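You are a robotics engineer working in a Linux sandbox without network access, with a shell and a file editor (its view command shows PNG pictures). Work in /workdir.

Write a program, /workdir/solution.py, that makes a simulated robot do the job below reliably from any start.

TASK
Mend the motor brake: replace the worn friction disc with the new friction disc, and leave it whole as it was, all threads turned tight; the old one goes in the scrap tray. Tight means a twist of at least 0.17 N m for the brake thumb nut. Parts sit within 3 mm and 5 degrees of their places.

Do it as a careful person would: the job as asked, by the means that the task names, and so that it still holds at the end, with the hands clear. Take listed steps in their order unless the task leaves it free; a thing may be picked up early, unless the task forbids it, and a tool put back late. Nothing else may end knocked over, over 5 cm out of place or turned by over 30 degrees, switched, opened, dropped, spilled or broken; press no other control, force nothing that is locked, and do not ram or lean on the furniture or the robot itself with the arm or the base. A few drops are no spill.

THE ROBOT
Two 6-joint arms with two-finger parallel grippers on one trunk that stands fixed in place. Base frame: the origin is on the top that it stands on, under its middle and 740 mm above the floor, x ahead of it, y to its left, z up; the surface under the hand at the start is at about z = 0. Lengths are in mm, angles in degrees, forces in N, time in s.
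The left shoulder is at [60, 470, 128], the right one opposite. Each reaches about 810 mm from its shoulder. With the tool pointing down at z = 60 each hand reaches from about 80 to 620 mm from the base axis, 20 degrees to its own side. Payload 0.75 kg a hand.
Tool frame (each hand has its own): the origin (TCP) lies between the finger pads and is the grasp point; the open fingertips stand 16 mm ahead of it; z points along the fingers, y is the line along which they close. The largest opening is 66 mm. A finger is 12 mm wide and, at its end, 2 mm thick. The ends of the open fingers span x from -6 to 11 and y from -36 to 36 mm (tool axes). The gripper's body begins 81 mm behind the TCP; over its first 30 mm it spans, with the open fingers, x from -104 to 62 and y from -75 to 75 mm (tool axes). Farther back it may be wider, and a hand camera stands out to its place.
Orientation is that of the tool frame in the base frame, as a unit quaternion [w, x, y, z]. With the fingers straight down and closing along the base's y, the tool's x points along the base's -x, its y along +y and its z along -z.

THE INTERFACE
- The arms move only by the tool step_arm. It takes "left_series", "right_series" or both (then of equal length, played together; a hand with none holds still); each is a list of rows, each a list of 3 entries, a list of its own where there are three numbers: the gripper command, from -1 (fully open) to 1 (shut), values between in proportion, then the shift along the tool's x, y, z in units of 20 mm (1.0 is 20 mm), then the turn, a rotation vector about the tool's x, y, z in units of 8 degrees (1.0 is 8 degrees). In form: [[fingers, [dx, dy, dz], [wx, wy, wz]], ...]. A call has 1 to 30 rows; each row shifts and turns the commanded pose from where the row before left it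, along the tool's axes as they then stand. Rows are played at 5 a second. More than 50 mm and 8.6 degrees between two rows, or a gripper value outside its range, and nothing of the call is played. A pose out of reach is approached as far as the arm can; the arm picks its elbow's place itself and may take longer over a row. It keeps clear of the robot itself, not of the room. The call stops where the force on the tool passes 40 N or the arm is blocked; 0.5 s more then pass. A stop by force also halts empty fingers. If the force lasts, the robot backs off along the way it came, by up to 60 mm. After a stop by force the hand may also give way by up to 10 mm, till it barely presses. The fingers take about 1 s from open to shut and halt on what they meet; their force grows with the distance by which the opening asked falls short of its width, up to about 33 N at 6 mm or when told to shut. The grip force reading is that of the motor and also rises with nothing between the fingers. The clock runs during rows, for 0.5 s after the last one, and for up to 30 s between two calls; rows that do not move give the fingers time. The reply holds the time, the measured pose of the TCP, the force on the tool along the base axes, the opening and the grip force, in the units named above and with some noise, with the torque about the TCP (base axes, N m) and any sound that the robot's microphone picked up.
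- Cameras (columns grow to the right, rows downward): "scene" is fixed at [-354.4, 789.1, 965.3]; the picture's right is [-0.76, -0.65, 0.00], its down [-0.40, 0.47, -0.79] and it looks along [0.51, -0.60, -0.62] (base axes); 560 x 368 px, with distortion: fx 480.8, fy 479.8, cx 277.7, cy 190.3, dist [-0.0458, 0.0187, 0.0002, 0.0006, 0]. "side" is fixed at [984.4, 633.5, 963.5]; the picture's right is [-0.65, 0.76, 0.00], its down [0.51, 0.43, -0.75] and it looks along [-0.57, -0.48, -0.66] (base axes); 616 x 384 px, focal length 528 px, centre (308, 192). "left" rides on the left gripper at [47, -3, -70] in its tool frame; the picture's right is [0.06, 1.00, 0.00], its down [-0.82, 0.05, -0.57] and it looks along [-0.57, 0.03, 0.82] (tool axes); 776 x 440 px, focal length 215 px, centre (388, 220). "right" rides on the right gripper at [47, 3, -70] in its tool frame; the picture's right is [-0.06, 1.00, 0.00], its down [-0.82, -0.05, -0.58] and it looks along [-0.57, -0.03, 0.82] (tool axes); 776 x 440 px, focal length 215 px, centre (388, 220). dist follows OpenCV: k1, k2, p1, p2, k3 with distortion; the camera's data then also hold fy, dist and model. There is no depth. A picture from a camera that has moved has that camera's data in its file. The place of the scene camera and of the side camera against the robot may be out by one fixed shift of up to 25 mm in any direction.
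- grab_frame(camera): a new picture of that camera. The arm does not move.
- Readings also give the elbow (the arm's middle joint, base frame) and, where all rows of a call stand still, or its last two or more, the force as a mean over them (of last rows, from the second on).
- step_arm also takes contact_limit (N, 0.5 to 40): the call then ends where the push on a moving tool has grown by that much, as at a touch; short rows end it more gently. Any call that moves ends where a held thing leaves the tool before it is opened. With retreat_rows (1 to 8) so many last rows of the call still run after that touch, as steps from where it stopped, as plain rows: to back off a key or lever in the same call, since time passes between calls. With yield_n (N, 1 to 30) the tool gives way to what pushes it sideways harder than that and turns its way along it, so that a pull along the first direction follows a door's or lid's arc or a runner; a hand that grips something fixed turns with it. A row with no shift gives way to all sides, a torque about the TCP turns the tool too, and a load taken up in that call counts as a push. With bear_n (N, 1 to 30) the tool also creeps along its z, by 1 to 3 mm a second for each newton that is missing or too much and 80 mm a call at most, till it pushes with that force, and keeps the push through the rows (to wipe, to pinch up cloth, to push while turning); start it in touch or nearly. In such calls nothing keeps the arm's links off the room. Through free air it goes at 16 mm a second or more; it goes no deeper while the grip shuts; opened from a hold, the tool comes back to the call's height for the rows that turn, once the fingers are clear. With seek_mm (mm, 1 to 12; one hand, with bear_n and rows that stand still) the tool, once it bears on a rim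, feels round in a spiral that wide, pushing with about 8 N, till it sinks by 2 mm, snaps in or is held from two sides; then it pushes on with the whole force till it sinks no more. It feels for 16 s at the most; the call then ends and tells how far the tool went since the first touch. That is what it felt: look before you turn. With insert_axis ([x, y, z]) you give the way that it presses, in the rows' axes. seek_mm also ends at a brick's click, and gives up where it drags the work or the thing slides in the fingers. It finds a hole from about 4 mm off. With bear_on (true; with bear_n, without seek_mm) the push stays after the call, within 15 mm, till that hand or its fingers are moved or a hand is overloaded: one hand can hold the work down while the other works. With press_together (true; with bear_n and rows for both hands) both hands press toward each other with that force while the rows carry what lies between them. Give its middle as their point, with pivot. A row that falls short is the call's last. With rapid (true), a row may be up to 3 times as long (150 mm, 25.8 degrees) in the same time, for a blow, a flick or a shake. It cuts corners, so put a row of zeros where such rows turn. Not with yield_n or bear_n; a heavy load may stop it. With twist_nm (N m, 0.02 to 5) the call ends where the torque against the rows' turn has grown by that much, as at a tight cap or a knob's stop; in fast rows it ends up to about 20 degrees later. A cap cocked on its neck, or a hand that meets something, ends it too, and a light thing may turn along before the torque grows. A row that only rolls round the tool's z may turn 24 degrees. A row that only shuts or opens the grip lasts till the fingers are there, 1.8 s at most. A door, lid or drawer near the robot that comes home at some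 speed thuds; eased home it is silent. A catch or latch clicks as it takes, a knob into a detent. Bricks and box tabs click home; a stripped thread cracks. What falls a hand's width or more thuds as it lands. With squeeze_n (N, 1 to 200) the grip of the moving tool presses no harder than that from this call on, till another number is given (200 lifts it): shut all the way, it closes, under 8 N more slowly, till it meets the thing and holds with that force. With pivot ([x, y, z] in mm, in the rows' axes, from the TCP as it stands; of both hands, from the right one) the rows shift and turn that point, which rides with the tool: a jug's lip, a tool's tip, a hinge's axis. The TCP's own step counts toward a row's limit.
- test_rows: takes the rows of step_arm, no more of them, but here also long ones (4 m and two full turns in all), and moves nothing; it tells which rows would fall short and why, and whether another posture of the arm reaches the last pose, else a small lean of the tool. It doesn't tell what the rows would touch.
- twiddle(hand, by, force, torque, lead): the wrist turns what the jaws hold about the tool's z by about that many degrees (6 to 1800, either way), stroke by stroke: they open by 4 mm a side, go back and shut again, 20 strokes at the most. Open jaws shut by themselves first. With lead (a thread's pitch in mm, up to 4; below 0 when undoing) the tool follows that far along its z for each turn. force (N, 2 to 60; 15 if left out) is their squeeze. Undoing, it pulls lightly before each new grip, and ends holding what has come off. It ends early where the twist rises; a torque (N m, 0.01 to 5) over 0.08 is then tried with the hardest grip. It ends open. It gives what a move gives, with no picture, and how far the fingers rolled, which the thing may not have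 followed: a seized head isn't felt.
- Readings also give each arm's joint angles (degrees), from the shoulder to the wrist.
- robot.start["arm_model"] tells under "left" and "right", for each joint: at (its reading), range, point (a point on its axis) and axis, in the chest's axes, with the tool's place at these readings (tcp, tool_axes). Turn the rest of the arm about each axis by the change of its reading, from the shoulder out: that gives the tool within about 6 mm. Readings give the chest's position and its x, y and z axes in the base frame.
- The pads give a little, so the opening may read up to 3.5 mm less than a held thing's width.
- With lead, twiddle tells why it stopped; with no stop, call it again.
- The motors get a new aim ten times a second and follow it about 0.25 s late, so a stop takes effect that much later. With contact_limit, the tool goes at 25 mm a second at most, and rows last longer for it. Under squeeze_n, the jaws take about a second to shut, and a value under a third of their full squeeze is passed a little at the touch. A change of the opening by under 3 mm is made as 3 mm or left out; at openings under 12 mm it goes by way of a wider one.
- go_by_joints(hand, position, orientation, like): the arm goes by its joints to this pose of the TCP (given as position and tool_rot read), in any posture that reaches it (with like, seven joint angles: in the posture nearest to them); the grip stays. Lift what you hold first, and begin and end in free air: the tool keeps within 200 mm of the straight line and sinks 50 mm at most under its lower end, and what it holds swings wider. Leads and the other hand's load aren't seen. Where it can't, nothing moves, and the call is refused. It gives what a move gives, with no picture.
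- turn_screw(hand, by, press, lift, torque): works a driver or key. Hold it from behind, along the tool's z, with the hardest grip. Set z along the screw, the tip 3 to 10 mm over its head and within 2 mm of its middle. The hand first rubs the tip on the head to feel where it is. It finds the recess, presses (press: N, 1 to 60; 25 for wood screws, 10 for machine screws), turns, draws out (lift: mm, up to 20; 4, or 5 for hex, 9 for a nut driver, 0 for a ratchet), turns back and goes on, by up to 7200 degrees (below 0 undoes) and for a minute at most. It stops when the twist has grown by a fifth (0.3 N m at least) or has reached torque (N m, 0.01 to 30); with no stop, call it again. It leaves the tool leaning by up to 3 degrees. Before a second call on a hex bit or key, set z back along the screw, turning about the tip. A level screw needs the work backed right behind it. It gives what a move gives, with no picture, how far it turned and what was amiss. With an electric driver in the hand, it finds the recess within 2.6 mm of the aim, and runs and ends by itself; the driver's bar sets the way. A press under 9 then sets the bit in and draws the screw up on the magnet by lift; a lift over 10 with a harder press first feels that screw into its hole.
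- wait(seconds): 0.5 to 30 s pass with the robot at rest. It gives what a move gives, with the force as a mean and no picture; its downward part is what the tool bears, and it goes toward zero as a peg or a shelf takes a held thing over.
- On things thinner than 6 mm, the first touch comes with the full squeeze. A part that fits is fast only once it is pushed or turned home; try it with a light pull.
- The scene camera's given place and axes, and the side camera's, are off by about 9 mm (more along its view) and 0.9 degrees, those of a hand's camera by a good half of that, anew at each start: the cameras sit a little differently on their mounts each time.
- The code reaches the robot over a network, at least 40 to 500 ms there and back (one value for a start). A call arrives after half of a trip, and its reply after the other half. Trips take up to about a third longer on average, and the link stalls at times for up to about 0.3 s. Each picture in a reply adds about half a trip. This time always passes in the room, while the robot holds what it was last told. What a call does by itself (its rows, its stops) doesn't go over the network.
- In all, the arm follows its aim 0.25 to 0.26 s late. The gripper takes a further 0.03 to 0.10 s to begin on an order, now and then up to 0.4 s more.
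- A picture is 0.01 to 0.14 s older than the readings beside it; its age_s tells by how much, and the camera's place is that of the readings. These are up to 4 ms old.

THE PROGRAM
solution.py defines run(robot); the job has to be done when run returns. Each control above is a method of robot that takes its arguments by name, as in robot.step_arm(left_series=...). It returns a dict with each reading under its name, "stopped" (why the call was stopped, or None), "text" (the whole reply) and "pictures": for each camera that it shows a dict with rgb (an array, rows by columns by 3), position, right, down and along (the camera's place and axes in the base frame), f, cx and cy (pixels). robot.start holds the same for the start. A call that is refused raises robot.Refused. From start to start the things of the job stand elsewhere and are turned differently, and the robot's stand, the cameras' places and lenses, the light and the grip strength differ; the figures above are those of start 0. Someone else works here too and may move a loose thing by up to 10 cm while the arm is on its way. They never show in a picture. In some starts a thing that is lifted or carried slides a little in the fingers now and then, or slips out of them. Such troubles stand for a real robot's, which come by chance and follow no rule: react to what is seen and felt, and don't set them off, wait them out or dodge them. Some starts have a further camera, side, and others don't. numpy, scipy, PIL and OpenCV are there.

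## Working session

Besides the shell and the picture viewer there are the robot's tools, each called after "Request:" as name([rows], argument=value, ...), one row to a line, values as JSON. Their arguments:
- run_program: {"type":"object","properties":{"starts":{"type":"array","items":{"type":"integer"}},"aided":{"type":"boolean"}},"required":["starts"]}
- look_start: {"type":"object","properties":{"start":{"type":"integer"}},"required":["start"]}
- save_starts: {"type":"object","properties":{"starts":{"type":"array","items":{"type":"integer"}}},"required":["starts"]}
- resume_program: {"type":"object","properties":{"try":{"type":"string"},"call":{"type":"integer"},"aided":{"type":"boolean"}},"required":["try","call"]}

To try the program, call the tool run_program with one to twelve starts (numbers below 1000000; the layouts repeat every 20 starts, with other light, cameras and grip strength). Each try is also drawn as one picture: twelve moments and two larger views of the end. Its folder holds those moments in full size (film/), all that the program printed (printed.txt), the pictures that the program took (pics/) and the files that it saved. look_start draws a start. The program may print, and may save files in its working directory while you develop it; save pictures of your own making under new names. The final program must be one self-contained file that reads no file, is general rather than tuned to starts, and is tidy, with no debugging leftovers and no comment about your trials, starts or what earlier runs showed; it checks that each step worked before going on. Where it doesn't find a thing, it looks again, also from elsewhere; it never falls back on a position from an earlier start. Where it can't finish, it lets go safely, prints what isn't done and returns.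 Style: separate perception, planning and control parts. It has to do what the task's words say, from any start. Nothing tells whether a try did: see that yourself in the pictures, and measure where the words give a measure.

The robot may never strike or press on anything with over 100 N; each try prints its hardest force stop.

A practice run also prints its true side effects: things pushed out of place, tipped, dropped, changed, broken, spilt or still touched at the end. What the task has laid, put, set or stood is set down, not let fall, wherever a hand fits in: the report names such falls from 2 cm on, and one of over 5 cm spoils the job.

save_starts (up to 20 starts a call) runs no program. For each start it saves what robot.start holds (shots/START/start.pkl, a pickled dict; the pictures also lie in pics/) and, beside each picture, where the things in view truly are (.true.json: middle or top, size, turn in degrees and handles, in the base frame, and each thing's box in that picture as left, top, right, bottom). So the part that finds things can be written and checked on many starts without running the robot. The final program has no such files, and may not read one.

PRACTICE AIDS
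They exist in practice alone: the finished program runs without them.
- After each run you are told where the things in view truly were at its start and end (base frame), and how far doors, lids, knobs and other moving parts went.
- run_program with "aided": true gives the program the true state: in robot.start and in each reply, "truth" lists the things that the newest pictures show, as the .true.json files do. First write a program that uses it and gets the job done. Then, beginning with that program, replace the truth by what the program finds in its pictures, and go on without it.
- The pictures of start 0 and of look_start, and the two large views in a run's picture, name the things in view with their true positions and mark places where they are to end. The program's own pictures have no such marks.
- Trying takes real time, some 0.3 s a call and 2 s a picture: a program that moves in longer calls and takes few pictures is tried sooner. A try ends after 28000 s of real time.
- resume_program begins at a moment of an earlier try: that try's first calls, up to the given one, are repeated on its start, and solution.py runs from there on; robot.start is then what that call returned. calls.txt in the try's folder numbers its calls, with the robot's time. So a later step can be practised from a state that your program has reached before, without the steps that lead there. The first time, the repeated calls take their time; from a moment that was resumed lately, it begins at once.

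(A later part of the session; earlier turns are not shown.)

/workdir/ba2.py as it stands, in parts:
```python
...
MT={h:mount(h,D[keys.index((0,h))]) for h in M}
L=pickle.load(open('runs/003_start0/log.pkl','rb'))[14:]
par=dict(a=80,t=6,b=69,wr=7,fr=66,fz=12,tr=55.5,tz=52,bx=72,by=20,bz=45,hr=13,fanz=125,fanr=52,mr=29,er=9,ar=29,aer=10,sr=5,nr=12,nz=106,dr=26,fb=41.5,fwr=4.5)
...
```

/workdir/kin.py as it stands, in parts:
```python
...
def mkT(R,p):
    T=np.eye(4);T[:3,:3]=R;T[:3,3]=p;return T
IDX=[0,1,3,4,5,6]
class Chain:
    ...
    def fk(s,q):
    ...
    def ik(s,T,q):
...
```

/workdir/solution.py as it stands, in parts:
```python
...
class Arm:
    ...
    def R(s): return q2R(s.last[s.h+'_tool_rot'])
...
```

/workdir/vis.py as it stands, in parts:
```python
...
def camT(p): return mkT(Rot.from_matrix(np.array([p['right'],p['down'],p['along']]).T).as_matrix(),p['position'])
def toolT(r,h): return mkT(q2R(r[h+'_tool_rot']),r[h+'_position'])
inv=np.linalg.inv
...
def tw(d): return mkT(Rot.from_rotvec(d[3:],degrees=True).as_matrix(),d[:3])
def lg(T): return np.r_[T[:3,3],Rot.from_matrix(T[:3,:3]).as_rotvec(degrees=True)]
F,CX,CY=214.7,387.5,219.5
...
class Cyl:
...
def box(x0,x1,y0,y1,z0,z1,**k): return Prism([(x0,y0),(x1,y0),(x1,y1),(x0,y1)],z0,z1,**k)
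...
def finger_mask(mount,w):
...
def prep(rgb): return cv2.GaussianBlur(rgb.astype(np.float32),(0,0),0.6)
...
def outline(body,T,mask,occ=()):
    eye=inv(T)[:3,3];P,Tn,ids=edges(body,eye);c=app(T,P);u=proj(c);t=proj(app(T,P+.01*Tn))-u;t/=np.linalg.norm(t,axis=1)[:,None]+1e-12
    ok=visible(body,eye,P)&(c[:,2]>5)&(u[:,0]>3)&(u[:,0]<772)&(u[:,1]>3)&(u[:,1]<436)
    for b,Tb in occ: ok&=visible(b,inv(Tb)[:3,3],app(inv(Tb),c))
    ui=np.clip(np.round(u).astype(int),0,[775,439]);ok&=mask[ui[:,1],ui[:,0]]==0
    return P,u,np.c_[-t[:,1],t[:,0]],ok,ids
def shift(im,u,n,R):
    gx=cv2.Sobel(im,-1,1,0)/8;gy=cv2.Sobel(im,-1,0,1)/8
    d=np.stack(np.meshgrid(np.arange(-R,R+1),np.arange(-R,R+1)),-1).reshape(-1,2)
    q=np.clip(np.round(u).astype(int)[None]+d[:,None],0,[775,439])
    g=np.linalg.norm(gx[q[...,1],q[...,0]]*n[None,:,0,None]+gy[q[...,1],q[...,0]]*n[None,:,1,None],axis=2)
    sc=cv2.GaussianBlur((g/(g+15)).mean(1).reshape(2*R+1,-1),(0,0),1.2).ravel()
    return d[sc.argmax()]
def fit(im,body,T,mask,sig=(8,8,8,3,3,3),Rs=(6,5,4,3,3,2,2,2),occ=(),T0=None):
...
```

```bash
cd /workdir; cat > ctl.py <<'E'
LOG=[];MOV=[]
def dump(): pickle.dump(LOG,open('log.pkl','wb'));pickle.dump(MOV,open('mov.pkl','wb'))
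def rz(a): return Rot.from_euler('z',a,degrees=True).as_matrix()
def ry(a): return Rot.from_euler('y',a,degrees=True).as_matrix()
DOWN=np.array([[-1,0,0],[0,1,0],[0,0,-1.]])
def pose(p,az=0,tilt=0): return mkT(rz(az)@ry(-tilt)@DOWN,np.array(p,float))
def between(A,B,t):
    return mkT(A[:3,:3]@Rot.from_rotvec(t*Rot.from_matrix(A[:3,:3].T@B[:3,:3]).as_rotvec()).as_matrix(),A[:3,3]+t*(B[:3,3]-A[:3,3]))
class Arm:
    def __init__(s,robot,h):
        s.r=robot;s.h=h;s.C=Chain(robot.start,h);s.off=np.zeros(6);s.g=-1.
        s.take(robot.start);s.cmd=s.read.copy();s.cq=s.q.copy();s.dir=np.zeros(6)
        s.lead={1:np.array([.15,.6,.1,.15,.5,.4]),-1:np.array([-.15,-1.,-.8,.1,.1,-.1])}
    def take(s,r):
        s.last=r;s.read=toolT(r,s.h);s.q=s.C.ik(s.read,np.array(r[s.h+'_joint angles'])[IDX]);s.F=np.array(r[s.h+'_ft_force']);s.w=r[s.h+'_width']
    @property
    def T(s): return s.C.fk(s.q+s.off)[0]
    def send(s,poses,**kw):
        rows=[];A=s.cmd
        for B in poses:
            d=lg(inv(A)@B);rows.append([s.g,list(d[:3]/20),list(d[3:]/8)]);A=B
        for i in range(0,len(rows),30):
            s.take(s.r.step_arm(**{s.h+'_series':rows[i:i+30]},**kw))
            if s.last['stopped']: print('STOP',s.last['stopped']);break
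        s.cmd=A;s.cq=s.C.ik(A,s.q)
    def go(s,T,step=25,still=1,dead=.03,tag='',**kw):
        A=s.T;d=lg(inv(A)@T);n=max(1,int(np.ceil(max(np.linalg.norm(d[:3])/step,np.linalg.norm(d[3:])/6))))
        q0=s.q.copy();q=s.q.copy();cq=s.cq.copy();anchor=q.copy();poses=[];moved=np.zeros(6,bool)
        for k in range(1,n+1):
            q=s.C.ik(between(A,T,k/n),q+s.off)-s.off
            m=abs(q-anchor)>dead;s.dir[m]=np.sign(q-anchor)[m];anchor[m]=q[m];moved|=m
            cq=np.where(m,q+np.where(s.dir>0,s.lead[1],s.lead[-1]),cq);poses.append(s.C.fk(cq)[0])
        s.send(poses+poses[-1:]*still,**kw)
        MOV.append((s.h,tag,q0,q,s.cq.copy(),s.q.copy(),s.dir.copy(),moved,s.F.copy()))
        if not s.last['stopped']:
            for j in np.flatnonzero(moved): s.lead[s.dir[j]][j]=(s.cq-s.q)[j]
        return s.err(T)
    def err(s,T):
        A=s.T;return np.r_[A[:3,3]-T[:3,3],Rot.from_matrix(A[:3,:3]@T[:3,:3].T).as_rotvec(degrees=True)]
    def fine(s,T,tol=.3,ztol=.6,n=6,step=25):
        for i in range(n):
            e=s.go(T,step,still=2,tag='fine%d'%i);print('  fine',i,e,'F',s.F,'dir',s.dir.astype(int))
            if np.hypot(*e[:2])<tol and abs(e[2])<ztol and abs(e[3:]).max()<.5:break
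    def grip(s,w,**kw):
        s.g=float(np.clip(1-w/33.,-1,1));s.send([s.cmd]*2,**kw);print('grip',s.w,s.last[s.h+'_finger_force'])
    def snap(s,tag,cam=None):
        r=s.r.grab_frame(camera=cam or s.h);p=r['pictures'][cam or s.h]
        LOG.append((tag,cam or s.h,{k:v for k,v in s.last.items() if k not in('pictures','text')},p,r.get('truth')));return p
E
cat > exp3.py <<'E'
def run(robot):
    L=Arm(robot,'left'); R=Arm(robot,'right')
    R.go(pose([200,-330,200]))
    L.go(pose([280,60,190],-90))
    print(robot.test_rows(left_series=[[-1,[0,0,0],[0,0,0]],[-1,[1,0,0],[0,0,0]]]))
    print(robot.test_rows(left_series=[[-1,[0,0,0],[0,0,0]],[-1,[-30,0,0],[0,0,0]]])['text'])
    rng=np.random.default_rng(0)
    for A,c,az in((L,[280,40,185],-90),(L,[160,250,60],-60),(R,[280,-60,190],90),(R,[150,-150,60],70)):
        A.go(pose(np.array([c[0],c[1],200]),az))
        for k in range(6):
            p=np.array(c)+rng.uniform(-1,1,3)*(8 if k<3 else 1.5);print('target',p);A.fine(pose(p,az))
        for k in range(3):
            A.take(robot.wait(seconds=3));print('wait',A.err(pose(p,az)))
        A.snap('still')
        A.go(pose(np.array([c[0],c[1],200]),az))
        A.go(pose(np.array([200,np.sign(c[1])*300,200]),az))
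    dump()
E
(cat kin.py; tail -n +2 vis.py; cat ctl.py exp3.py) > solution.py
```

```text
(no output)
```

Request:
run_program(starts=[0], aided=true)

```text
start 0: the program ran to its end; ended at 250 s after 162 calls; force stops 0; side effects: none; picture: runs/004_start0/film.png
truly, at the start (base frame, mm): new friction disc middle [295.0, 200.0, 17.0], turned -76.0 degrees; brake armature middle [295.0, 0.0, 71.0], turned -90.0 degrees; brake magnet middle [295.0, 0.0, 89.0], turned -90.0 degrees; brake thumb nut middle [295.0, 41.0, 109.0], turned -90.0 degrees; brake thumb nut middle [295.0, -41.0, 109.0], turned -90.0 degrees; white brake fan middle [295.0, 0.0, 138.0], turned -90.0 degrees; worn friction disc middle [295.0, 0.0, 63.0], turned -90.0 degrees; scrap top [295.0, -250.0, 5.0], turned -90.0 degrees; scrap tray middle [295.0, -250.0, 18.0], turned -90.0 degrees; brake leaflet middle [513.0, 271.0, 133.0], turned -85.0 degrees
truly, at the end (base frame, mm): new friction disc middle [295.0, 200.0, 17.0], turned -76.0 degrees; brake armature middle [295.0, 0.0, 71.0], turned -90.0 degrees; brake magnet middle [295.0, 0.0, 89.0], turned -90.0 degrees; brake thumb nut middle [295.0, 41.0, 109.0], turned -90.0 degrees; brake thumb nut middle [295.0, -41.0, 109.0], turned -90.0 degrees; white brake fan middle [295.0, 0.0, 138.0], turned -90.0 degrees; worn friction disc middle [295.0, 0.0, 63.0], turned -90.0 degrees; scrap top [295.0, -250.0, 5.0], turned -90.0 degrees; scrap tray middle [295.0, -250.0, 18.0], turned -90.0 degrees; brake leaflet middle [513.0, 271.0, 133.0], turned -85.0 degrees
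 1  1]
  fine 5 [-0.24 -0.99 -0.23 -0.44 -0.17  0.05] F [ 3.4  7.8 -2.1] dir [ 1 -1  1 -1 -1  1]
target [ 148.47 -154.82   53.45]
  fine 0 [ 0.73  1.32  0.55  0.39 -0.15  0.37] F [ 4.2 10.2 -1.1] dir [ 1 -1  1  1 -1  1]
  fine 1 [-0.57  0.32  0.25  0.19  0.13 -0.2 ] F [0.8 0.  2.6] dir [1 1 1 1 1 1]
  fine 2 [-0.37 -0.18 -0.05  0.    0.   -0.2 ] F [-1.8 -8.2 -0.5] dir [ 1  1 -1 -1  1 -1]
  fine 3 [-0.27  0.32 -0.35 -0.07  0.09 -0.2 ] F [-1.1 -9.4 -0.6] dir [-1  1 -1 -1  1 -1]
  fine 4 [-0.27  0.32 -0.15 -0.    0.    0.21] F [ 2.4 10.6 -2.3] dir [-1 -1  1 -1 -1 -1]
  fine 5 [-0.27  0.12 -0.05  0.   -0.   -0.04] F [ 1.2  7.4 -1.6] dir [-1 -1  1 -1 -1  1]
target [ 150.24 -150.6    60.52]
  fine 0 [-0.54 -0.7   0.38  0.03  0.16 -0.04] F [-1.1 -0.1 -7.1] dir [-1 -1 -1 -1  1 -1]
  fine 1 [-0.54  1.1   0.78  0.41  0.01 -0.04] F [-2.3 -5.7  0.6] dir [ 1  1 -1 -1 -1  1]
  fine 2 [-0.04  1.1   0.68  0.41  0.01  0.05] F [-2.  -6.8  0.4] dir [-1  1 -1 -1  1 -1]
  fine 3 [-0.04  0.4  -0.22  0.   -0.    0.05] F [-2.  -6.6  0.1] dir [-1  1 -1 -1  1  1]
  fine 4 [-0.24 -1.5  -0.82 -0.38  0.15  0.05] F [ 2.   9.8 -3.2] dir [-1 -1  1 -1  1  1]
  fine 5 [ 0.46 -0.3   0.38 -0.09 -0.07  0.21] F [ 0.7  1.7 -5.1] dir [ 1 -1 -1 -1 -1  1]
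target [ 149.1  -148.67   59.6 ]
  fine 0 [ 0.9   0.77  0.9   0.29 -0.22  0.21] F [-0.3 -6.   2.6] dir [ 1  1 -1  1 -1  1]
  fine 1 [ 0.2  -1.43 -1.4  -0.57  0.02 -0.36] F [0.  0.2 3.2] dir [1 1 1 1 1 1]
  fine 2 [-1.1  -1.33 -1.3  -0.45  0.24  0.05] F [ 2.9  7.8 -2. ] dir [ 1 -1  1  1 -1 -1]
  fine 3 [ 0.4  -0.13  0.3   0.07 -0.09  0.21] F [-0.4  0.8 -5.2] dir [-1 -1 -1 -1 -1  1]
  fine 4 [ 0.6   0.27  0.7   0.13 -0.19  0.05] F [-1.6 -5.2 -0.5] dir [-1  1 -1  1  1  1]
  fine 5 [ 1.    0.67  0.5   0.13 -0.19  0.05] F [-1.3 -4.9  1. ] dir [-1  1 -1  1  1 -1]
target [ 148.82 -149.61   61.28]
  fine 0 [-0.22 -0.49  0.12  0.19  0.13 -0.11] F [ 2.2  9.8 -3.9] dir [ 1 -1  1  1  1 -1]
  fine 1 [-0.02 -0.69 -0.28  0.   -0.    0.05] F [-1.7 -8.5 -1.4] dir [ 1  1 -1 -1  1  1]
  fine 2 [-0.02 -0.39 -0.18 -0.   -0.    0.05] F [-1.9 -8.  -1.2] dir [ 1  1 -1 -1  1  1]
  fine 3 [-0.02 -0.19  0.02 -0.64  0.11  0.05] F [-0.1 -5.3  1.9] dir [ 1  1 -1 -1  1  1]
  fine 4 [-0.32  0.91 -0.08 -0.07  0.09 -0.36] F [ 2.9 10.8 -0.7] dir [-1 -1  1  1 -1  1]
  fine 5 [-0.42  0.71 -0.18 -0.07  0.09 -0.36] F [ 2.1  9.7 -0.5] dir [-1 -1  1 -1 -1 -1]
wait [-0.22  0.31 -0.18  0.03  0.16 -0.36]
wait [-0.12 -0.09 -0.08  0.03  0.16 -0.36]
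wait [-0.02 -0.09  0.22  0.09  0.07 -0.36]
```

```bash
cd /workdir; head -3 runs/004_start0/printed.txt | cut -c1-600; grep wait runs/004_start0/printed.txt; cat > /tmp/an.py <<'E'
import pickle,numpy as np
np.set_printoptions(precision=2, suppress=True, linewidth=200,formatter={'float':lambda x:'%5.2f'%x})
M=pickle.load(open('runs/004_start0/mov.pkl','rb'))
for h,tag,q0,q,cq,qe,d,m,F in M[:42]:
    print(h[0],tag[-1:] or '-','want',(q-q0)[[0,1,2,4]],'got',(qe-q0)[[0,1,2,4]],'lead',(cq-qe))
E
python3 /tmp/an.py
```

```text
{'stopped': None, 'text': 'every row is in reach', 'every row is in reach': '', 'truth': [{'name': 'new friction disc', 'centre': [295.0, 200.0, 17.0], 'size': [52.0, 52.0, 9.0], 'yaw': -76.0, 'tilt': 0, 'foot_top_z': [12.0, 21.0]}, {'name': 'brake armature', 'centre': [295.0, 0.0, 71.0], 'size': [101.0, 58.0, 8.0], 'yaw': -90.0, 'tilt': 0, 'foot_top_z': [67.0, 75.0]}, {'name': 'brake magnet', 'centre': [295.0, 0.0, 89.0], 'size': [99.0, 58.0, 26.0], 'yaw': -90.0, 'tilt': 0, 'foot_top_z': [76.0, 102.0]}, {'name': 'brake thumb nut', 'centre': [295.0, 41.0, 109.0], 'size': [24.0, 24.0, 14.0], 'y
left hand would fall short: row 2 (row 2: the arm is stretched; short by 510.0 mm and 0.0 degrees; no clear posture reaches the last pose from here)
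target [282.19  36.32 177.66]
wait [-0.33 -0.39  2.18 -0.41  0.08  0.16]
wait [-0.23 -0.29  2.48 -0.41  0.08  0.16]
wait [-0.33  0.31  3.28 -0.41  0.08  0.16]
wait [ 0.74 -0.88  1.07 -0.47 -0.13  0.1 ]
wait [ 0.94 -1.48  1.57 -0.63 -0.17  0.1 ]
wait [ 1.34 -1.98  1.27 -0.47 -0.13  0.1 ]
wait [ 0.18 -0.73  2.42  0.16 -0.16 -0.16]
wait [ 0.08 -1.13  2.72  0.16 -0.16 -0.16]
wait [-0.02 -1.33  3.22  0.16 -0.16 -0.16]
wait [-0.22  0.31 -0.18  0.03  0.16 -0.36]
wait [-0.12 -0.09 -0.08  0.03  0.16 -0.36]
wait [-0.02 -0.09  0.22  0.09  0.07 -0.36]
r - want [-14.87 -43.73 65.82 -22.60] got [-15.03 -44.33 65.61 -22.43] lead [ 0.02 -0.40  0.31 -0.19 -0.07  0.07]
l - want [ 1.60  2.78 17.97 -21.50] got [ 1.62  2.62 17.95 -21.27] lead [ 0.13  0.76  0.12 -0.10 -0.12 -0.12]
l - want [ 1.11  4.49 -8.76  4.22] got [ 1.33  4.61 -8.78  4.38] lead [-0.09  0.64 -0.78  0.14  0.35 -0.14]
l 0 want [-0.25  0.61  3.11 -3.98] got [-0.21  0.39  3.54 -4.40] lead [-0.19  0.86 -0.31 -0.03  0.30 -0.08]
l 0 want [ 0.54 -2.59  1.42  1.39] got [ 0.40 -2.19  1.07  1.26] lead [ 0.06 -1.40  0.03  0.11  0.47  0.17]
l 1 want [ 0.15 -0.40  0.34  0.13] got [ 0.25 -0.54  0.43  0.11] lead [-0.04 -1.26 -0.06  0.26  0.49  0.24]
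l 2 want [-0.10  0.14 -0.09  0.02] got [-0.08  0.45 -0.22  0.31] lead [-0.21  0.55 -0.65  0.22  0.18  0.22]
l 3 want [-0.02 -0.31  0.13 -0.29] got [ 0.02 -0.05  0.04 -0.06] lead [-0.24 -1.52  0.04  0.24  0.07 -0.12]
l 4 want [-0.04 -0.27  0.09 -0.23] got [-0.11 -0.36  0.02 -0.09] lead [-0.14 -1.43  0.11  0.11 -0.06 -0.42]
l 5 want [ 0.07  0.10  0.08 -0.14] got [ 0.05  0.16  0.10 -0.12] lead [-0.02  0.48  0.08  0.21 -0.08 -0.40]
l 0 want [-0.91  1.18 -0.88 -0.40] got [-0.97  1.20 -1.25 -0.10] lead [-0.08  0.46 -0.28  0.10 -0.38  0.06]
l 1 want [ 0.06 -0.02  0.36 -0.31] got [ 0.02 -0.01  0.11 -0.43] lead [ 0.03  0.47  0.34  0.09 -0.26  0.10]
l 2 want [ 0.04 -0.01  0.25  0.12] got [ 0.05  0.05  0.29  0.42] lead [ 0.02  0.42  0.30  0.21  0.19 -0.02]
l 3 want [-0.01 -0.06 -0.03 -0.30] got [-0.02 -0.01  0.04 -0.42] lead [ 0.04 -1.48 -0.36  0.11 -0.13 -0.09]
l 4 want [ 0.01 -0.05 -0.07  0.12] got [ 0.01 -0.12 -0.38  0.50] lead [ 0.02 -1.40 -0.05  0.11 -0.18 -0.09]
l 5 want [-0.00  0.07  0.31 -0.38] got [ 0.05 -0.11  0.35 -0.31] lead [-0.03  0.64  0.25  0.26 -0.20 -0.14]
l 0 want [ 0.14  0.70 -0.46 -0.17] got [ 0.04  0.83 -0.19 -0.10] lead [ 0.12  0.51 -0.32  0.08 -0.27  0.20]
l 1 want [ 0.10 -0.13 -0.27 -0.07] got [-0.00 -0.08 -0.00 -0.28] lead [ 0.22 -1.45 -0.59  0.08 -0.06  0.30]
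l 2 want [ 0.10 -0.05 -0.27  0.21] got [ 0.07  0.11 -0.74  0.28] lead [ 0.25 -1.60 -0.12  0.05 -0.25  0.33]
l 3 want [ 0.03 -0.15  0.47 -0.07] got [ 0.08 -0.54  0.71 -0.07] lead [ 0.21 -1.22  0.02 -0.02 -0.06  0.45]
l 4 want [-0.05  0.39 -0.24 -0.00] got [ 0.06  0.25 -0.29 -0.00] lead [-0.19  0.65 -0.06  0.16 -0.06  0.27]
l 5 want [-0.10  0.13  0.05 -0.00] got [-0.02 -0.02  0.24 -0.22] lead [-0.27  0.80 -0.17  0.26  0.16 -0.26]
l 0 want [ 0.06  0.65 -1.41  0.94] got [ 0.16  0.85 -0.89  0.48] lead [ 0.11  0.60 -0.59  0.30  0.21 -0.18]
l 1 want [-0.10 -0.20 -0.52  0.47] got [-0.29 -0.01 -1.11  0.80] lead [-0.08 -1.40 -0.00  0.08 -0.12  0.29]
l 2 want [ 0.20 -0.18  0.59 -0.33] got [ 0.17 -0.04  0.01 -0.08] lead [ 0.13 -1.55  0.41 -0.03 -0.32  0.12]
l 3 want [ 0.02 -0.14  0.58 -0.26] got [-0.01 -0.28  0.82 -0.54] lead [ 0.15 -1.41  0.16 -0.21 -0.04 -0.07]
l 4 want [ 0.04  0.14 -0.24  0.28] got [ 0.03  0.31 -0.18  0.19] lead [ 0.14  0.43 -0.06 -0.14 -0.03 -0.02]
l 5 want [ 0.01 -0.17 -0.06  0.09] got [ 0.09  0.00 -0.04  0.18] lead [ 0.05 -1.58 -0.08  0.23 -0.12 -0.23]
l 0 want [-0.00 -0.94  1.33 -0.67] got [ 0.03 -1.38  1.74 -1.01] lead [ 0.02 -1.15 -0.25  0.23  0.31 -0.10]
l 1 want [-0.03  0.43 -0.41  0.34] got [-0.05  0.03 -0.03  0.07] lead [-0.05  0.83 -0.47  0.08  0.15  0.16]
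l 2 want [ 0.02  0.41 -0.39  0.27] got [-0.02  0.60 -0.23  0.29] lead [-0.03  0.64 -0.62 -0.13  0.13  0.04]
l 3 want [ 0.04 -0.19 -0.15 -0.02] got [ 0.05 -0.07 -0.06 -0.05] lead [ 0.14 -1.27 -0.72  0.05  0.19 -0.02]
l 4 want [-0.01 -0.12 -0.09  0.04] got [ 0.06 -0.02 -0.31  0.04] lead [ 0.08 -1.37 -0.51  0.26  0.13  0.14]
l 5 want [-0.07 -0.10  0.21 -0.00] got [-0.01 -0.19  0.11 -0.10] lead [-0.11 -1.29 -0.15  0.11  0.23  0.08]
l - want [ 0.04  0.92 -3.71  3.11] got [ 0.01  0.86 -3.38  2.70] lead [ 0.17  0.71 -0.84 -0.21  0.54  0.01]
l - want [-12.32 -51.93 61.55 -9.48] got [-12.47 -53.13 61.36 -9.70] lead [ 0.04 -0.09  0.04 -0.15  0.77  0.24]
l - want [15.14  5.40 -3.06 -0.72] got [15.17  4.99 -2.92 -0.54] lead [ 0.14  1.12 -0.98  0.18  0.13  0.30]
l 0 want [ 0.79 11.68 20.35 -31.94] got [ 0.85 11.82 20.17 -31.84] lead [ 0.08  0.98  0.22  0.30  0.02 -0.09]
l 1 want [-0.06 -0.14  0.18 -0.11] got [-0.09  0.03  0.14  0.02] lead [ 0.06 -0.26  0.26  0.24 -0.10  0.05]
l 2 want [ 0.03 -0.17  0.04 -0.12] got [ 0.13 -0.07  0.03 -0.00] lead [-0.06 -0.35  0.27  0.20 -0.22 -0.01]
l 3 want [-0.10 -0.10  0.01 -0.12] got [-0.07 -0.06  0.08 -0.30] lead [ 0.03 -0.39  0.19  0.12 -0.04  0.28]
l 4 want [-0.03 -0.04 -0.07  0.18] got [-0.05 -0.09 -0.38  0.73] lead [ 0.04 -0.33 -0.67  0.03  0.21  0.18]
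```

```bash
cd /workdir; cat > exp4.py <<'E'
def run(robot):
    L=Arm(robot,'left'); R=Arm(robot,'right')
    R.go(pose([200,-330,200]))
    out=[]
    def rec(A,tag): out.append((tag,A.h,A.cq.copy(),{k:v for k,v in A.last.items() if k not in('pictures','text','truth')}))
    for A,c,az in((L,[240,60,190],-90),(L,[160,250,70],-60)):
        A.go(pose([c[0],c[1],200],az));A.go(pose(c,az));q=A.cq.copy();sg=np.array([1,1,1,1,-1,1.])
        def to(x,n=1):
            A.send([A.C.fk(q+sg*x)[0]]*n);rec(A,x)
        to(-1.5);to(0)
        for i in range(5):to(0)
        for x in np.arange(.1,.65,.1):to(x)
        for x in np.arange(.4,-2.1,-.2):to(x)
        for i in range(5):to(-2)
        for x in np.arange(-1.8,.7,.2):to(x)
        for i in range(2):A.take(robot.wait(seconds=10));rec(A,.6)
        to(-.2)
        for i in range(4):A.take(robot.wait(seconds=10));rec(A,-.2)
        A.snap('still')
    pickle.dump(out,open('id.pkl','wb'));dump()
E
(cat kin.py; tail -n +2 vis.py; cat ctl.py exp4.py) > solution.py
```

```text
(no output)
```

Request:
run_program(starts=[0])

```text
start 0: the program ran to its end; ended at 224 s after 109 calls; force stops 0; side effects: none; picture: runs/005_start0/film.png
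truly, at the start (base frame, mm): new friction disc middle [295.0, 200.0, 17.0], turned -76.0 degrees; brake armature middle [295.0, 0.0, 71.0], turned -90.0 degrees; brake magnet middle [295.0, 0.0, 89.0], turned -90.0 degrees; brake thumb nut middle [295.0, 41.0, 109.0], turned -90.0 degrees; brake thumb nut middle [295.0, -41.0, 109.0], turned -90.0 degrees; white brake fan middle [295.0, 0.0, 138.0], turned -90.0 degrees; worn friction disc middle [295.0, 0.0, 63.0], turned -90.0 degrees; scrap top [295.0, -250.0, 5.0], turned -90.0 degrees; scrap tray middle [295.0, -250.0, 18.0], turned -90.0 degrees; brake leaflet middle [513.0, 271.0, 133.0], turned -85.0 degrees
truly, at the end (base frame, mm): new friction disc middle [295.0, 200.0, 17.0], turned -76.0 degrees; brake armature middle [295.0, 0.0, 71.0], turned -90.0 degrees; brake magnet middle [295.0, 0.0, 89.0], turned -90.0 degrees; brake thumb nut middle [295.0, 41.0, 109.0], turned -90.0 degrees; brake thumb nut middle [295.0, -41.0, 109.0], turned -90.0 degrees; white brake fan middle [295.0, 0.0, 138.0], turned -90.0 degrees; worn friction disc middle [295.0, 0.0, 63.0], turned -90.0 degrees; scrap top [295.0, -250.0, 5.0], turned -90.0 degrees; scrap tray middle [295.0, -250.0, 18.0], turned -90.0 degrees; brake leaflet middle [513.0, 271.0, 133.0], turned -85.0 degrees
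```

```bash
cd /workdir; cat > /tmp/an.py <<'E'
import sys;sys.path.insert(0,'/workdir')
from vis import *
import glob
np.set_printoptions(precision=2, suppress=True, linewidth=200,formatter={'float':lambda x:'%5.2f'%x})
st=pickle.load(open('shots/0/start.pkl','rb'));C=Chain(st,'left')
from scipy.optimize import least_squares
def elbow(q):
    p=C.pt[2]
    for i in(1,0):p=Rot.from_rotvec(C.ax[i]*np.radians(q[i]-C.at[i])).apply(p-C.pt[i])+C.pt[i]
    return p
def est(r):
    q0=np.array(r['left_joint angles'])[IDX];T=toolT(r,'left')
    def f(q):
        A=C.fk(q)[0];return np.r_[(q-q0)/.03,(A[:3,3]-T[:3,3])/.1,lg(inv(T)@A)[3:]/.05,(elbow(q)-r['left_elbow'])/.2]
    s=least_squares(f,q0);return s.x,s.fun
O=pickle.load(open(sorted(glob.glob('runs/*/id.pkl'))[-1],'rb'));R=[]
for i,(tag,h,cq,r) in enumerate(O):
    q,f=est(r);R.append(f)
    if i==0 or tag==-1.5:q0=cq+1.5*np.array([1,1,1,1,-1,1.])
    if i<len(O)//2:print('%5.1f %5.2f'%(r['time_s'],tag),'q',(q-q0)*[1,1,1,1,-1,1],'F',np.array(r['left_ft_force']))
print(np.mean(R,0),np.std(R,0))
E
python3 /tmp/an.py
```

```text
  8.9 -1.50 q [-1.10 -0.56 -0.51 -1.68 -0.95 -1.35] F [-2.10  2.00 -6.40]
  9.7  0.00 q [ 0.08 -0.58 -0.37 -0.48 -0.36 -0.15] F [ 2.50 -3.50  5.90]
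 10.6  0.00 q [ 0.07 -0.59 -0.18 -0.37 -0.17 -0.16] F [ 2.20 -2.70  4.50]
 11.5  0.00 q [ 0.07 -0.60 -0.12 -0.37 -0.15 -0.16] F [ 2.20 -2.10  5.10]
 12.4  0.00 q [ 0.08 -0.58 -0.10 -0.38 -0.16 -0.15] F [ 1.10 -2.00  4.10]
 13.3  0.00 q [ 0.09 -0.54 -0.10 -0.38 -0.18 -0.15] F [ 0.40 -1.60  4.90]
 14.2  0.00 q [ 0.09 -0.55 -0.04 -0.38 -0.14 -0.15] F [ 1.60 -1.70  3.70]
 15.2  0.10 q [ 0.17 -0.52 -0.02 -0.38 -0.01 -0.06] F [ 1.40 -3.20  5.40]
 16.1  0.20 q [ 0.19 -0.51  0.12 -0.17  0.18 -0.05] F [ 1.70 -3.70  5.10]
 17.0  0.30 q [ 0.21 -0.50  0.27 -0.17  0.43 -0.05] F [ 2.50 -3.10  5.50]
 17.9  0.40 q [ 0.32 -0.19  0.50  0.13  0.53  0.05] F [-3.40  6.60 -2.40]
 18.8  0.50 q [ 0.52 -0.12  0.52  0.13  0.50  0.14] F [-1.30  2.70  2.10]
 19.7  0.60 q [ 0.58 -0.10  0.53  0.11  0.48  0.15] F [ 0.40 -0.10  2.80]
 20.6  0.40 q [ 0.59 -0.10  0.53  0.13  0.49  0.23] F [-3.00  6.50 -2.50]
 21.7  0.20 q [ 0.41 -0.11  0.50 -0.08  0.42  0.34] F [-0.90  1.10 -1.00]
 22.6  0.00 q [ 0.07 -0.11  0.49 -0.06  0.24 -0.04] F [-4.60  7.10 -5.60]
 23.4 -0.20 q [-0.21 -0.08  0.40 -0.06 -0.07 -0.17] F [-4.10  9.50 -5.80]
 24.3 -0.40 q [-0.26 -0.08  0.30 -0.49 -0.17 -0.23] F [-3.20  6.70 -6.30]
 25.2 -0.60 q [-0.42 -0.08 -0.18 -0.51 -0.59 -0.27] F [-3.80  7.50 -6.90]
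 26.1 -0.80 q [-0.74 -0.12 -0.50 -0.67 -0.66 -0.53] F [ 2.90 -8.60  1.10]
 27.0 -1.00 q [-0.96 -0.11 -0.51 -0.66 -0.65 -0.74] F [ 0.90 -3.70 -2.30]
 27.9 -1.20 q [-1.04 -0.11 -0.57 -1.26 -0.98 -0.83] F [-0.30  0.00 -6.00]
 28.8 -1.40 q [-1.25 -0.13 -1.07 -1.27 -1.52 -1.04] F [-0.90  2.20 -6.20]
 29.7 -1.60 q [-1.48 -0.31 -1.10 -1.48 -1.47 -1.25] F [ 1.90 -3.80 -3.50]
 30.5 -1.80 q [-1.74 -0.76 -1.12 -1.69 -1.47 -1.84] F [ 1.80 -4.30 -3.70]
 31.4 -2.00 q [-1.99 -0.92 -1.31 -1.86 -1.80 -2.13] F [ 0.60 -3.00 -3.80]
 32.3 -2.00 q [-1.99 -1.05 -1.29 -1.86 -1.79 -2.13] F [ 1.30 -5.30 -2.70]
 33.2 -2.00 q [-1.97 -1.10 -1.30 -1.93 -1.79 -2.13] F [ 1.50 -5.00 -1.60]
 34.2 -2.00 q [-1.99 -1.08 -1.38 -1.98 -1.78 -2.14] F [-0.20 -0.50 -3.70]
 35.0 -2.00 q [-2.00 -1.11 -1.41 -1.96 -1.77 -2.14] F [ 0.00 -1.40 -3.50]
 35.9 -2.00 q [-2.00 -1.15 -1.41 -1.96 -1.81 -2.14] F [ 0.70 -1.00 -3.40]
 36.9 -1.80 q [-1.85 -1.18 -1.40 -2.01 -1.76 -2.07] F [ 4.20 -7.40  1.80]
 37.8 -1.60 q [-1.73 -1.17 -1.41 -1.76 -1.57 -1.96] F [ 4.30 -10.20  4.50]
 38.7 -1.40 q [-1.45 -1.21 -1.37 -1.75 -1.47 -1.74] F [ 2.60 -5.00  2.80]
 39.6 -1.20 q [-1.16 -1.23 -1.19 -1.50 -1.18 -1.44] F [ 2.20 -6.70  3.80]
 40.5 -1.00 q [-1.20 -1.23 -0.80 -1.18 -0.89 -1.45] F [ 3.60 -7.70  5.00]
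 41.3 -0.80 q [-0.84 -1.22 -0.58 -1.18 -0.60 -1.13] F [ 2.00 -2.40  3.30]
 42.2 -0.60 q [-0.62 -1.20 -0.58 -1.00 -0.60 -0.97] F [ 2.00 -3.10  3.80]
 43.1 -0.40 q [-0.44 -1.22 -0.34 -0.78 -0.42 -0.35] F [ 1.90 -3.40  6.40]
 44.0 -0.20 q [-0.31 -1.12 -0.03 -0.36 -0.08 -0.32] F [ 0.50  2.30  2.30]
 44.9 -0.00 q [-0.15 -0.92 -0.01 -0.29 -0.01 -0.13] F [ 0.90 -2.40  5.80]
 45.9  0.20 q [ 0.01 -0.70  0.17  0.01  0.04 -0.04] F [ 1.70 -2.60  5.00]
 46.8  0.40 q [ 0.27 -0.58  0.47  0.03  0.52  0.23] F [ 1.70 -3.30  6.10]
 47.7  0.60 q [ 0.51 -0.32  0.70  0.32  0.71  0.44] F [ 1.70 -2.00  5.10]
 58.4  0.60 q [ 0.60 -0.17  0.98  0.34  0.83  0.42] F [ 0.10  1.50  2.30]
 69.1  0.60 q [ 0.66 -0.03  1.07  0.33  0.95  0.44] F [-1.60  1.90  0.50]
 70.0 -0.20 q [-0.09 -0.00  0.62 -0.08  0.09 -0.16] F [-3.80  7.40 -6.80]
 80.7 -0.20 q [-0.22 -0.05  0.22 -0.08 -0.04 -0.22] F [-0.10  2.10 -2.80]
 91.3 -0.20 q [-0.23 -0.11  0.09 -0.10 -0.08 -0.25] F [-0.80 -0.40 -0.80]
102.0 -0.20 q [-0.25 -0.13  0.04 -0.11 -0.15 -0.25] F [ 0.50  0.60  0.20]
112.7 -0.20 q [-0.25 -0.12  0.07 -0.11 -0.16 -0.25] F [ 0.30 -1.40 -1.20]
[-0.20  0.72 -0.16 -0.06 -0.60  0.09 -0.29  0.45  0.53 -0.04  0.05  0.15  0.17 -0.17  0.27] [ 0.84  0.93  0.77  0.57  0.68  0.51  0.58  0.65  0.70  0.85  0.86  0.85  1.32  1.48  1.53]
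```

```bash
cd /workdir; python3 - <<'E'
s=open('ctl.py').read()
s=s.replace("s.q=s.C.ik(s.read,np.array(r[s.h+'_joint angles'])[IDX]);","s.q=s.joints(r);")
s=s.replace("    @property\n    def T(s)","""    def joints(s,r):
        q0=np.array(r[s.h+'_joint angles'])[IDX];T,J=s.C.fk(q0)
        e=np.r_[s.read[:3,3]-T[:3,3],Rot.from_matrix(s.read[:3,:3]@T[:3,:3].T).as_rotvec(degrees=True)]
        W=np.diag(1/np.array([.05,.05,.05,.06,.06,.06])**2)
        return q0+np.linalg.solve(J.T@W@J+np.eye(6)/.03**2,J.T@W@e)
    @property
    def T(s)""")
s=s.replace("for j in np.flatnonzero(moved): s.lead[s.dir[j]][j]=(s.cq-s.q)[j]","for j in np.flatnonzero(moved): s.lead[s.dir[j]][j]+=((s.cq-s.q)[j]-s.lead[s.dir[j]][j])*(.8 if abs(q-q0)[j]>1 else .5)")
s=s.replace("dead=.03","dead=.06").replace("tol=.3,ztol=.6,n=6","tol=.7,ztol=1.2,n=4")
s=s.replace("print('  fine',i,e,'F',s.F,'dir',s.dir.astype(int))","0").replace("abs(e[3:]).max()<.5:break","abs(e[3:]).max()<.8:break\n        print('  fine',i,T[:3,3],e,'F',s.F)")
s+='''
    def resync(s):
        s.cq=s.q+(s.lead[1]+s.lead[-1])/2;s.cmd=s.C.fk(s.cq)[0]
MN={'left':np.array([[0.06,-0.8166,-0.5741,47.3912],[0.9982,0.0488,0.035,-2.7447],[-0.0005,-0.5751,0.8181,-69.965],[0,0,0,1]]),'right':np.array([[-0.0594,-0.8167,-0.574,47.4465],[0.9982,-0.0487,-0.034,2.7458],[-0.0002,-0.575,0.8181,-69.3965],[0,0,0,1]])}
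for h in MN: MN[h][:3,:3]=Rot.from_matrix(MN[h][:3,:3]).as_matrix()
def mount(h,d): return mkT(Rot.from_rotvec(d[3:],degrees=True).as_matrix()@MN[h][:3,:3],MN[h][:3,3]+d[:3])
MT={'left':mount('left',np.array([-2.71,1.54,-0.48,-0.09,0.1,-0.2])),'right':mount('right',np.array([0.71,1.72,-0.42,0.29,0.7,0.38]))}
def brake(parts):
    B=[box(-80.5,80.5,-80.5,80.5,0,6,n=24),Cyl(66.3,6,13.5,n=70,use='tb'),Cyl(52,13,44,use=''),Cyl(55.3,42,50.8,n=70,use='t'),box(50,72.5,-20,20,20,43,n=6,use='t'),box(-58,-50,-20,20,18,40,use='')]
    for i in(1,-1):
        for j in(1,-1):B+=[Cyl(5.9,6,7,i*68.8,j*68.8,n=12,use='t')]
        B+=[Cyl(4.6,50,75,0,41*i,n=10,use='bs'),Cyl(3,75,114,0,41*i,use='')]
        if 'm' in parts:B+=[Cyl(8.8,76,102,0,41*i,n=14,use='tbs'),box(-7,7,*sorted((20*i,41*i)),67,102,use='')]
        if 'a' in parts:B+=[Cyl(9.7,67,75,0,41*i,n=14,use='b')]
        if '+-'[i<0] in parts:B+=[Cyl(12,105.3,116,0,41*i,n=16)]
    B+=[Cyl(8,50,138,use=''),Cyl(25,50,67 if 'd' in parts else 58,use='')]
    if 'f' in parts:B+=[Cyl(13,125,154,n=20,use='ts'),Cyl(52.2,122,125,n=70,use='tb')]
    if 'm' in parts:B+=[Cyl(29.2,76,102,use='tbs')]
    if 'a' in parts:B+=[Cyl(29.2,67,75,use='tbs')]
    return B
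def look(A,WB,parts,tag,first=False):
    p=A.snap(tag);h=A.h;im=prep(p['rgb']);mk=cv2.dilate(finger_mask(MT[h],A.w),np.ones((7,7)));B=brake(parts)
    q=A.C.ik(camT(p)@inv(MN[h]),A.q);T=inv(A.C.fk(q+A.off)[0]@MT[h])@WB
    if first:
        P,u,n,ok,ids=outline(B,T,mk);d=shift(im,u[ok],n[ok],30);T=tw(np.r_[0,0,0,-d[1]/F*57.3,d[0]/F*57.3,0])@T
        T,ql=fit(im,B,T,mk,Rs=(10,10,8,8,6,6,5,4,3,3,2,2))
    else: T,ql=fit(im,B,T,mk,sig=(2,2,2,.5,.5,.5),Rs=(5,4,3,3,2,2))
    tool=WB@inv(T)@inv(MT[h]);print('look',tag,'q %.2f'%ql,'pred-true',np.r_[A.C.fk(q+A.off)[0][:3,3]-tool[:3,3]],end=' ');A.off=A.C.ik(tool,q+A.off)-q;print('off',A.off)
    LOG[-1]+=(dict(tool=tool,parts=parts),)
def show(r): print('   ',r['stopped'],[l for l in r['text'].split('\\n') if not any(k in l for k in('elbow','chest','angles','tool_rot','allow'))])
def where(r,*names):
    for t in r.get('truth') or []:
        if any(n in t['name'] for n in names):print('    truth',t['name'],t['centre'],t['yaw'],t['tilt'],t['foot_top_z'])
'''
open('ctl.py','w').write(s)
E
cat > exp5.py <<'E'
def run(robot):
    try: go(robot)
    finally: dump()
def go(robot):
    L=Arm(robot,'left'); R=Arm(robot,'right');B=np.array([295,0,0.]);WB=mkT(np.eye(3),B)
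    R.go(pose([200,-300,200],90))
    L.go(pose(B+[0,70,190],-90),still=2);look(L,WB,'fmad+-','fan0',True)
    L.fine(pose(B+[0,0,182],-90));look(L,WB,'fmad+-','fan1')
    L.grip(42);L.fine(pose(B+[0,0,152],-90));L.snap('fan2')
    L.grip(0);L.snap('fan3');show(L.last)
    for z in(156,162,170,185):
        print(z,L.go(pose(B+[0,0,z],-90),step=5,still=2),L.F,L.w);L.snap('fanup');where(robot.grab_frame(camera='left'),'fan')
    L.go(pose([160,160,185],-90));L.fine(pose([160,160,40],-90));L.snap('fanpark');L.go(pose([160,160,27],-90),step=4,still=2);print(L.T[:3,3],L.F)
    L.grip(42);L.go(pose([160,160,90],-90));L.grip(66);L.snap('fanparked');where(robot.grab_frame(camera='left'),'fan')
    L.go(pose([160,160,180],-90))
    L.go(pose(B+[0,90,170],-90),still=2);look(L,WB,'mad+-','nofan')
    L.fine(pose(B+[0,41,150],-90));look(L,WB,'mad+-','nut0')
    L.grip(36);L.fine(pose(B+[0,41,123],-90));L.snap('nut1')
    for i in range(3):
        r=robot.twiddle(hand='left',by=-720,force=30,lead=-1.25);L.take(r);show(r);print(L.T[:3,3],L.q);L.snap('nut2');where(robot.grab_frame(camera='left'),'nut')
        if L.w<27:break
E
(cat kin.py; tail -n +2 vis.py; cat ctl.py exp5.py) > solution.py
```

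```text
(no output)
```

Request:
run_program(starts=[0], aided=true)

```text
start 0: the program ran to its end; ended at 112 s after 54 calls; force stops 0; side effects: none; picture: runs/006_start0/film.png
truly, at the start (base frame, mm): new friction disc middle [295.0, 200.0, 17.0], turned -76.0 degrees; brake armature middle [295.0, 0.0, 71.0], turned -90.0 degrees; brake magnet middle [295.0, 0.0, 89.0], turned -90.0 degrees; brake thumb nut middle [295.0, 41.0, 109.0], turned -90.0 degrees; brake thumb nut middle [295.0, -41.0, 109.0], turned -90.0 degrees; white brake fan middle [295.0, 0.0, 138.0], turned -90.0 degrees; worn friction disc middle [295.0, 0.0, 63.0], turned -90.0 degrees; scrap top [295.0, -250.0, 5.0], turned -90.0 degrees; scrap tray middle [295.0, -250.0, 18.0], turned -90.0 degrees; brake leaflet middle [513.0, 271.0, 133.0], turned -85.0 degrees
truly, at the end (base frame, mm): new friction disc middle [295.0, 200.0, 17.0], turned -76.0 degrees; brake armature middle [295.0, 0.0, 71.0], turned -90.0 degrees; brake magnet middle [295.0, 0.0, 89.0], turned -90.0 degrees; brake thumb nut middle [295.0, 41.0, 109.0], turned 90.0 degrees; brake thumb nut middle [295.0, -41.0, 109.0], turned -90.0 degrees; white brake fan middle [159.0, 156.0, 16.0], turned -90.0 degrees; worn friction disc middle [295.0, 0.0, 63.0], turned -90.0 degrees; scrap top [295.0, -250.0, 5.0], turned -90.0 degrees; scrap tray middle [295.0, -250.0, 18.0], turned -90.0 degrees; brake leaflet middle [513.0, 271.0, 133.0], turned -85.0 degrees
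04] [-6.9 12.7 -5.6] 25.0
    truth white brake fan [295.0, 0.0, 148.0] -90.0 0 [132.0, 165.0]
170 [ 0.22  0.6   0.06  0.18 -0.01 -0.23] [-9.4 19.8 -7.7] 25.0
    truth white brake fan [295.0, 1.0, 157.0] -90.0 0 [141.0, 173.0]
185 [-0.2   0.08  0.12  0.03  0.12  0.07] [-10.4  19.9  -9.2] 25.0
    truth white brake fan [294.0, 0.0, 172.0] -90.0 0 [156.0, 188.0]
  fine 3 [160. 160.  40.] [-0.22  0.38 -0.53  0.1  -0.03 -0.15] F [-2.7  8.5 -0.4]
[160.49 159.    28.26] [ 1.7 -1.6  8.2]
grip 42.0 0.1
grip 66.0 0.0
    truth white brake fan [159.0, 156.0, 16.0] -90.0 0 [0.0, 32.0]
look nofan q 0.83 pred-true [ 0.31  0.72 -1.99] off [ 0.06 -0.41  0.08  1.22 -0.52 -0.75]
  fine 0 [295.  41. 150.] [ 0.46 -0.02 -0.08  0.2   0.17 -0.24] F [-7.9 14.5 -5.6]
look nut0 q 0.80 pred-true [-0.38  0.11  1.14] off [-0.03 -0.38  0.26  1.37 -0.8  -0.86]
grip 36.0 0.0
  fine 3 [295.  41. 123.] [-0.63 -0.12 -0.61 -0.03  0.07 -0.25] F [-5.8  9.8 -2.4]
    the force on the tool changed by as much as was asked; the commanded pose is now the measured one ['time_s: 107.5', 'left_position: [277.9, 49.8, 143.8]', 'left_ft_force: [-5.7, 8.2, -5.8]', 'left_ft_torque: [-0.27, -0.21, -0.03]', 'left_width: 66.0', 'left_finger_force: 0.1', 'right_position: [199.0, -302.6, 204.2]', 'right_ft_force: [0.2, -0.8, 0.2]', 'right_ft_torque: [0.01, -0.01, 0.0]', 'right_width: 66.0', 'right_finger_force: 0.0', 'stopped: the force on the tool changed by as much as was asked; the commanded pose is now the measured one', 'fingers rolled: -180.0', 'strokes: 2']
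[274.61  46.32 145.54] [ 63.11  25.52  70.21  -1.2   86.6  130.79]
    truth brake thumb nut [295.0, 41.0, 109.0] 90.0 0 [102.0, 116.0]
    truth brake thumb nut [295.0, -41.0, 109.0] -90.0 0 [102.0, 116.0]
    the jaws are shut, and hold nothing ['time_s: 110.9', 'left_position: [278.0, 49.5, 144.6]', 'left_ft_force: [-3.7, 6.0, -4.4]', 'left_mean force: [-3.81, 6.65, -4.18]', 'left_ft_torque: [-0.24, -0.2, 0.0]', 'left_width: 0.0', 'left_finger_force: 25.5', 'right_position: [199.0, -302.6, 204.2]', 'right_ft_force: [0.4, 0.2, 0.9]', 'right_mean force: [0.13, 0.06, 0.18]', 'right_ft_torque: [0.03, 0.06, -0.01]', 'right_width: 66.0', 'right_finger_force: 0.1', 'fingers rolled: 0.0', 'strokes: 0', 'stopped: the jaws are shut, and hold nothing']
[274.72  46.02 146.34] [ 63.1   25.53  70.03  -1.17  86.71 130.82]
    truth brake thumb nut [295.0, 41.0, 109.0] 90.0 0 [102.0, 116.0]
    truth brake thumb nut [295.0, -41.0, 109.0] -90.0 0 [102.0, 116.0]
```

```bash
cd /workdir; head -22 runs/006_start0/printed.txt | cut -c1-330; cat > mont.py <<'E'
import cv2,numpy as np,pickle,sys
# usage: mont.py run idx,idx,.. [k] [x,y,w,h (flipped coords)] [cols]
import glob
d=sorted(glob.glob(f'runs/{int(sys.argv[1]):03d}_*'))[0];L=pickle.load(open(d+'/log.pkl','rb'))
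if len(sys.argv)<3: print([(i,l[0]) for i,l in enumerate(L)]);sys.exit()
k=float(sys.argv[3]) if len(sys.argv)>3 else 1;x,y,w,h=eval(sys.argv[4]) if len(sys.argv)>4 else (0,0,776,440);cols=int(sys.argv[5]) if len(sys.argv)>5 else 2
o=[]
for i in eval(sys.argv[2]+','):
    im=L[i][3]['rgb'][::-1,::-1,::-1][y:y+h,x:x+w];im=cv2.resize((255*(im/255.)**.75).astype(np.uint8),None,fx=k,fy=k,interpolation=cv2.INTER_CUBIC)
    cv2.putText(im,f'{i} {L[i][0]}',(4,16),0,.55,(0,255,255),1);o.append(im)
while len(o)%cols:o.append(o[0]*0)
cv2.imwrite('v/a.png',np.vstack([np.hstack(o[i:i+cols]) for i in range(0,len(o),cols)]))
E
python3 mont.py 6; python3 mont.py 6 3,7,10,11,12,13 2 260,130,260,290 3
```

```text
look fan0 q 0.81 pred-true [ 2.94  4.22 -2.24] off [ 0.03 -0.04 -0.35  1.28 -0.29 -0.79]
  fine 0 [295.   0. 182.] [-0.49 -0.06  0.14  0.13  0.27  0.1 ] F [-10.2  20.4  -8.1]
look fan1 q 0.88 pred-true [-0.59 -0.61  0.6 ] off [-0.14 -0.56  0.69  1.5  -1.12 -1.05]
grip 42.0 0.1
  fine 3 [295.   0. 152.] [ 0.04 -0.42 -1.03  0.02  0.04  0.14] F [  9.7 -20.4   4.6]
grip 25.0 33.1
    None ['time_s: 19.2', 'left_position: [298.0, 2.9, 149.7]', 'left_ft_force: [1.6, -2.3, -1.5]', 'left_mean force: [3.82, -7.28, -0.8]', 'left_ft_torque: [-0.04, 0.06, 0.01]', 'left_width: 25.0', 'left_finger_force: 33.1', 'right_position: [198.8, -302.0, 202.9]', 'right_ft_force: [1.7, 3.5, 1.1]', 'right_mean force: [2.25, 3
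156 [ 0.26 -0.24 -4.85  0.11 -0.02 -0.05] [-10.   18.6 -20.7] 25.0
    truth white brake fan [295.0, 0.0, 138.0] -90.0 0 [122.0, 154.0]
162 [ 0.38  0.07 -0.62  0.01  0.13  0.04] [-6.9 12.7 -5.6] 25.0
    truth white brake fan [295.0, 0.0, 148.0] -90.0 0 [132.0, 165.0]
170 [ 0.22  0.6   0.06  0.18 -0.01 -0.23] [-9.4 19.8 -7.7] 25.0
    truth white brake fan [295.0, 1.0, 157.0] -90.0 0 [141.0, 173.0]
185 [-0.2   0.08  0.12  0.03  0.12  0.07] [-10.4  19.9  -9.2] 25.0
    truth white brake fan [294.0, 0.0, 172.0] -90.0 0 [156.0, 188.0]
  fine 3 [160. 160.  40.] [-0.22  0.38 -0.53  0.1  -0.03 -0.15] F [-2.7  8.5 -0.4]
[160.49 159.    28.26] [ 1.7 -1.6  8.2]
grip 42.0 0.1
grip 66.0 0.0
    truth white brake fan [159.0, 156.0, 16.0] -90.0 0 [0.0, 32.0]
look nofan q 0.83 pred-true [ 0.31  0.72 -1.99] off [ 0.06 -0.41  0.08  1.22 -0.52 -0.75]
  fine 0 [295.  41. 150.] [ 0.46 -0.02 -0.08  0.2   0.17 -0.24] F [-7.9 14.5 -5.6]
[(0, 'fan0'), (1, 'fan1'), (2, 'fan2'), (3, 'fan3'), (4, 'fanup'), (5, 'fanup'), (6, 'fanup'), (7, 'fanup'), (8, 'fanpark'), (9, 'fanparked'), (10, 'nofan'), (11, 'nut0'), (12, 'nut1'), (13, 'nut2'), (14, 'nut2')]
```

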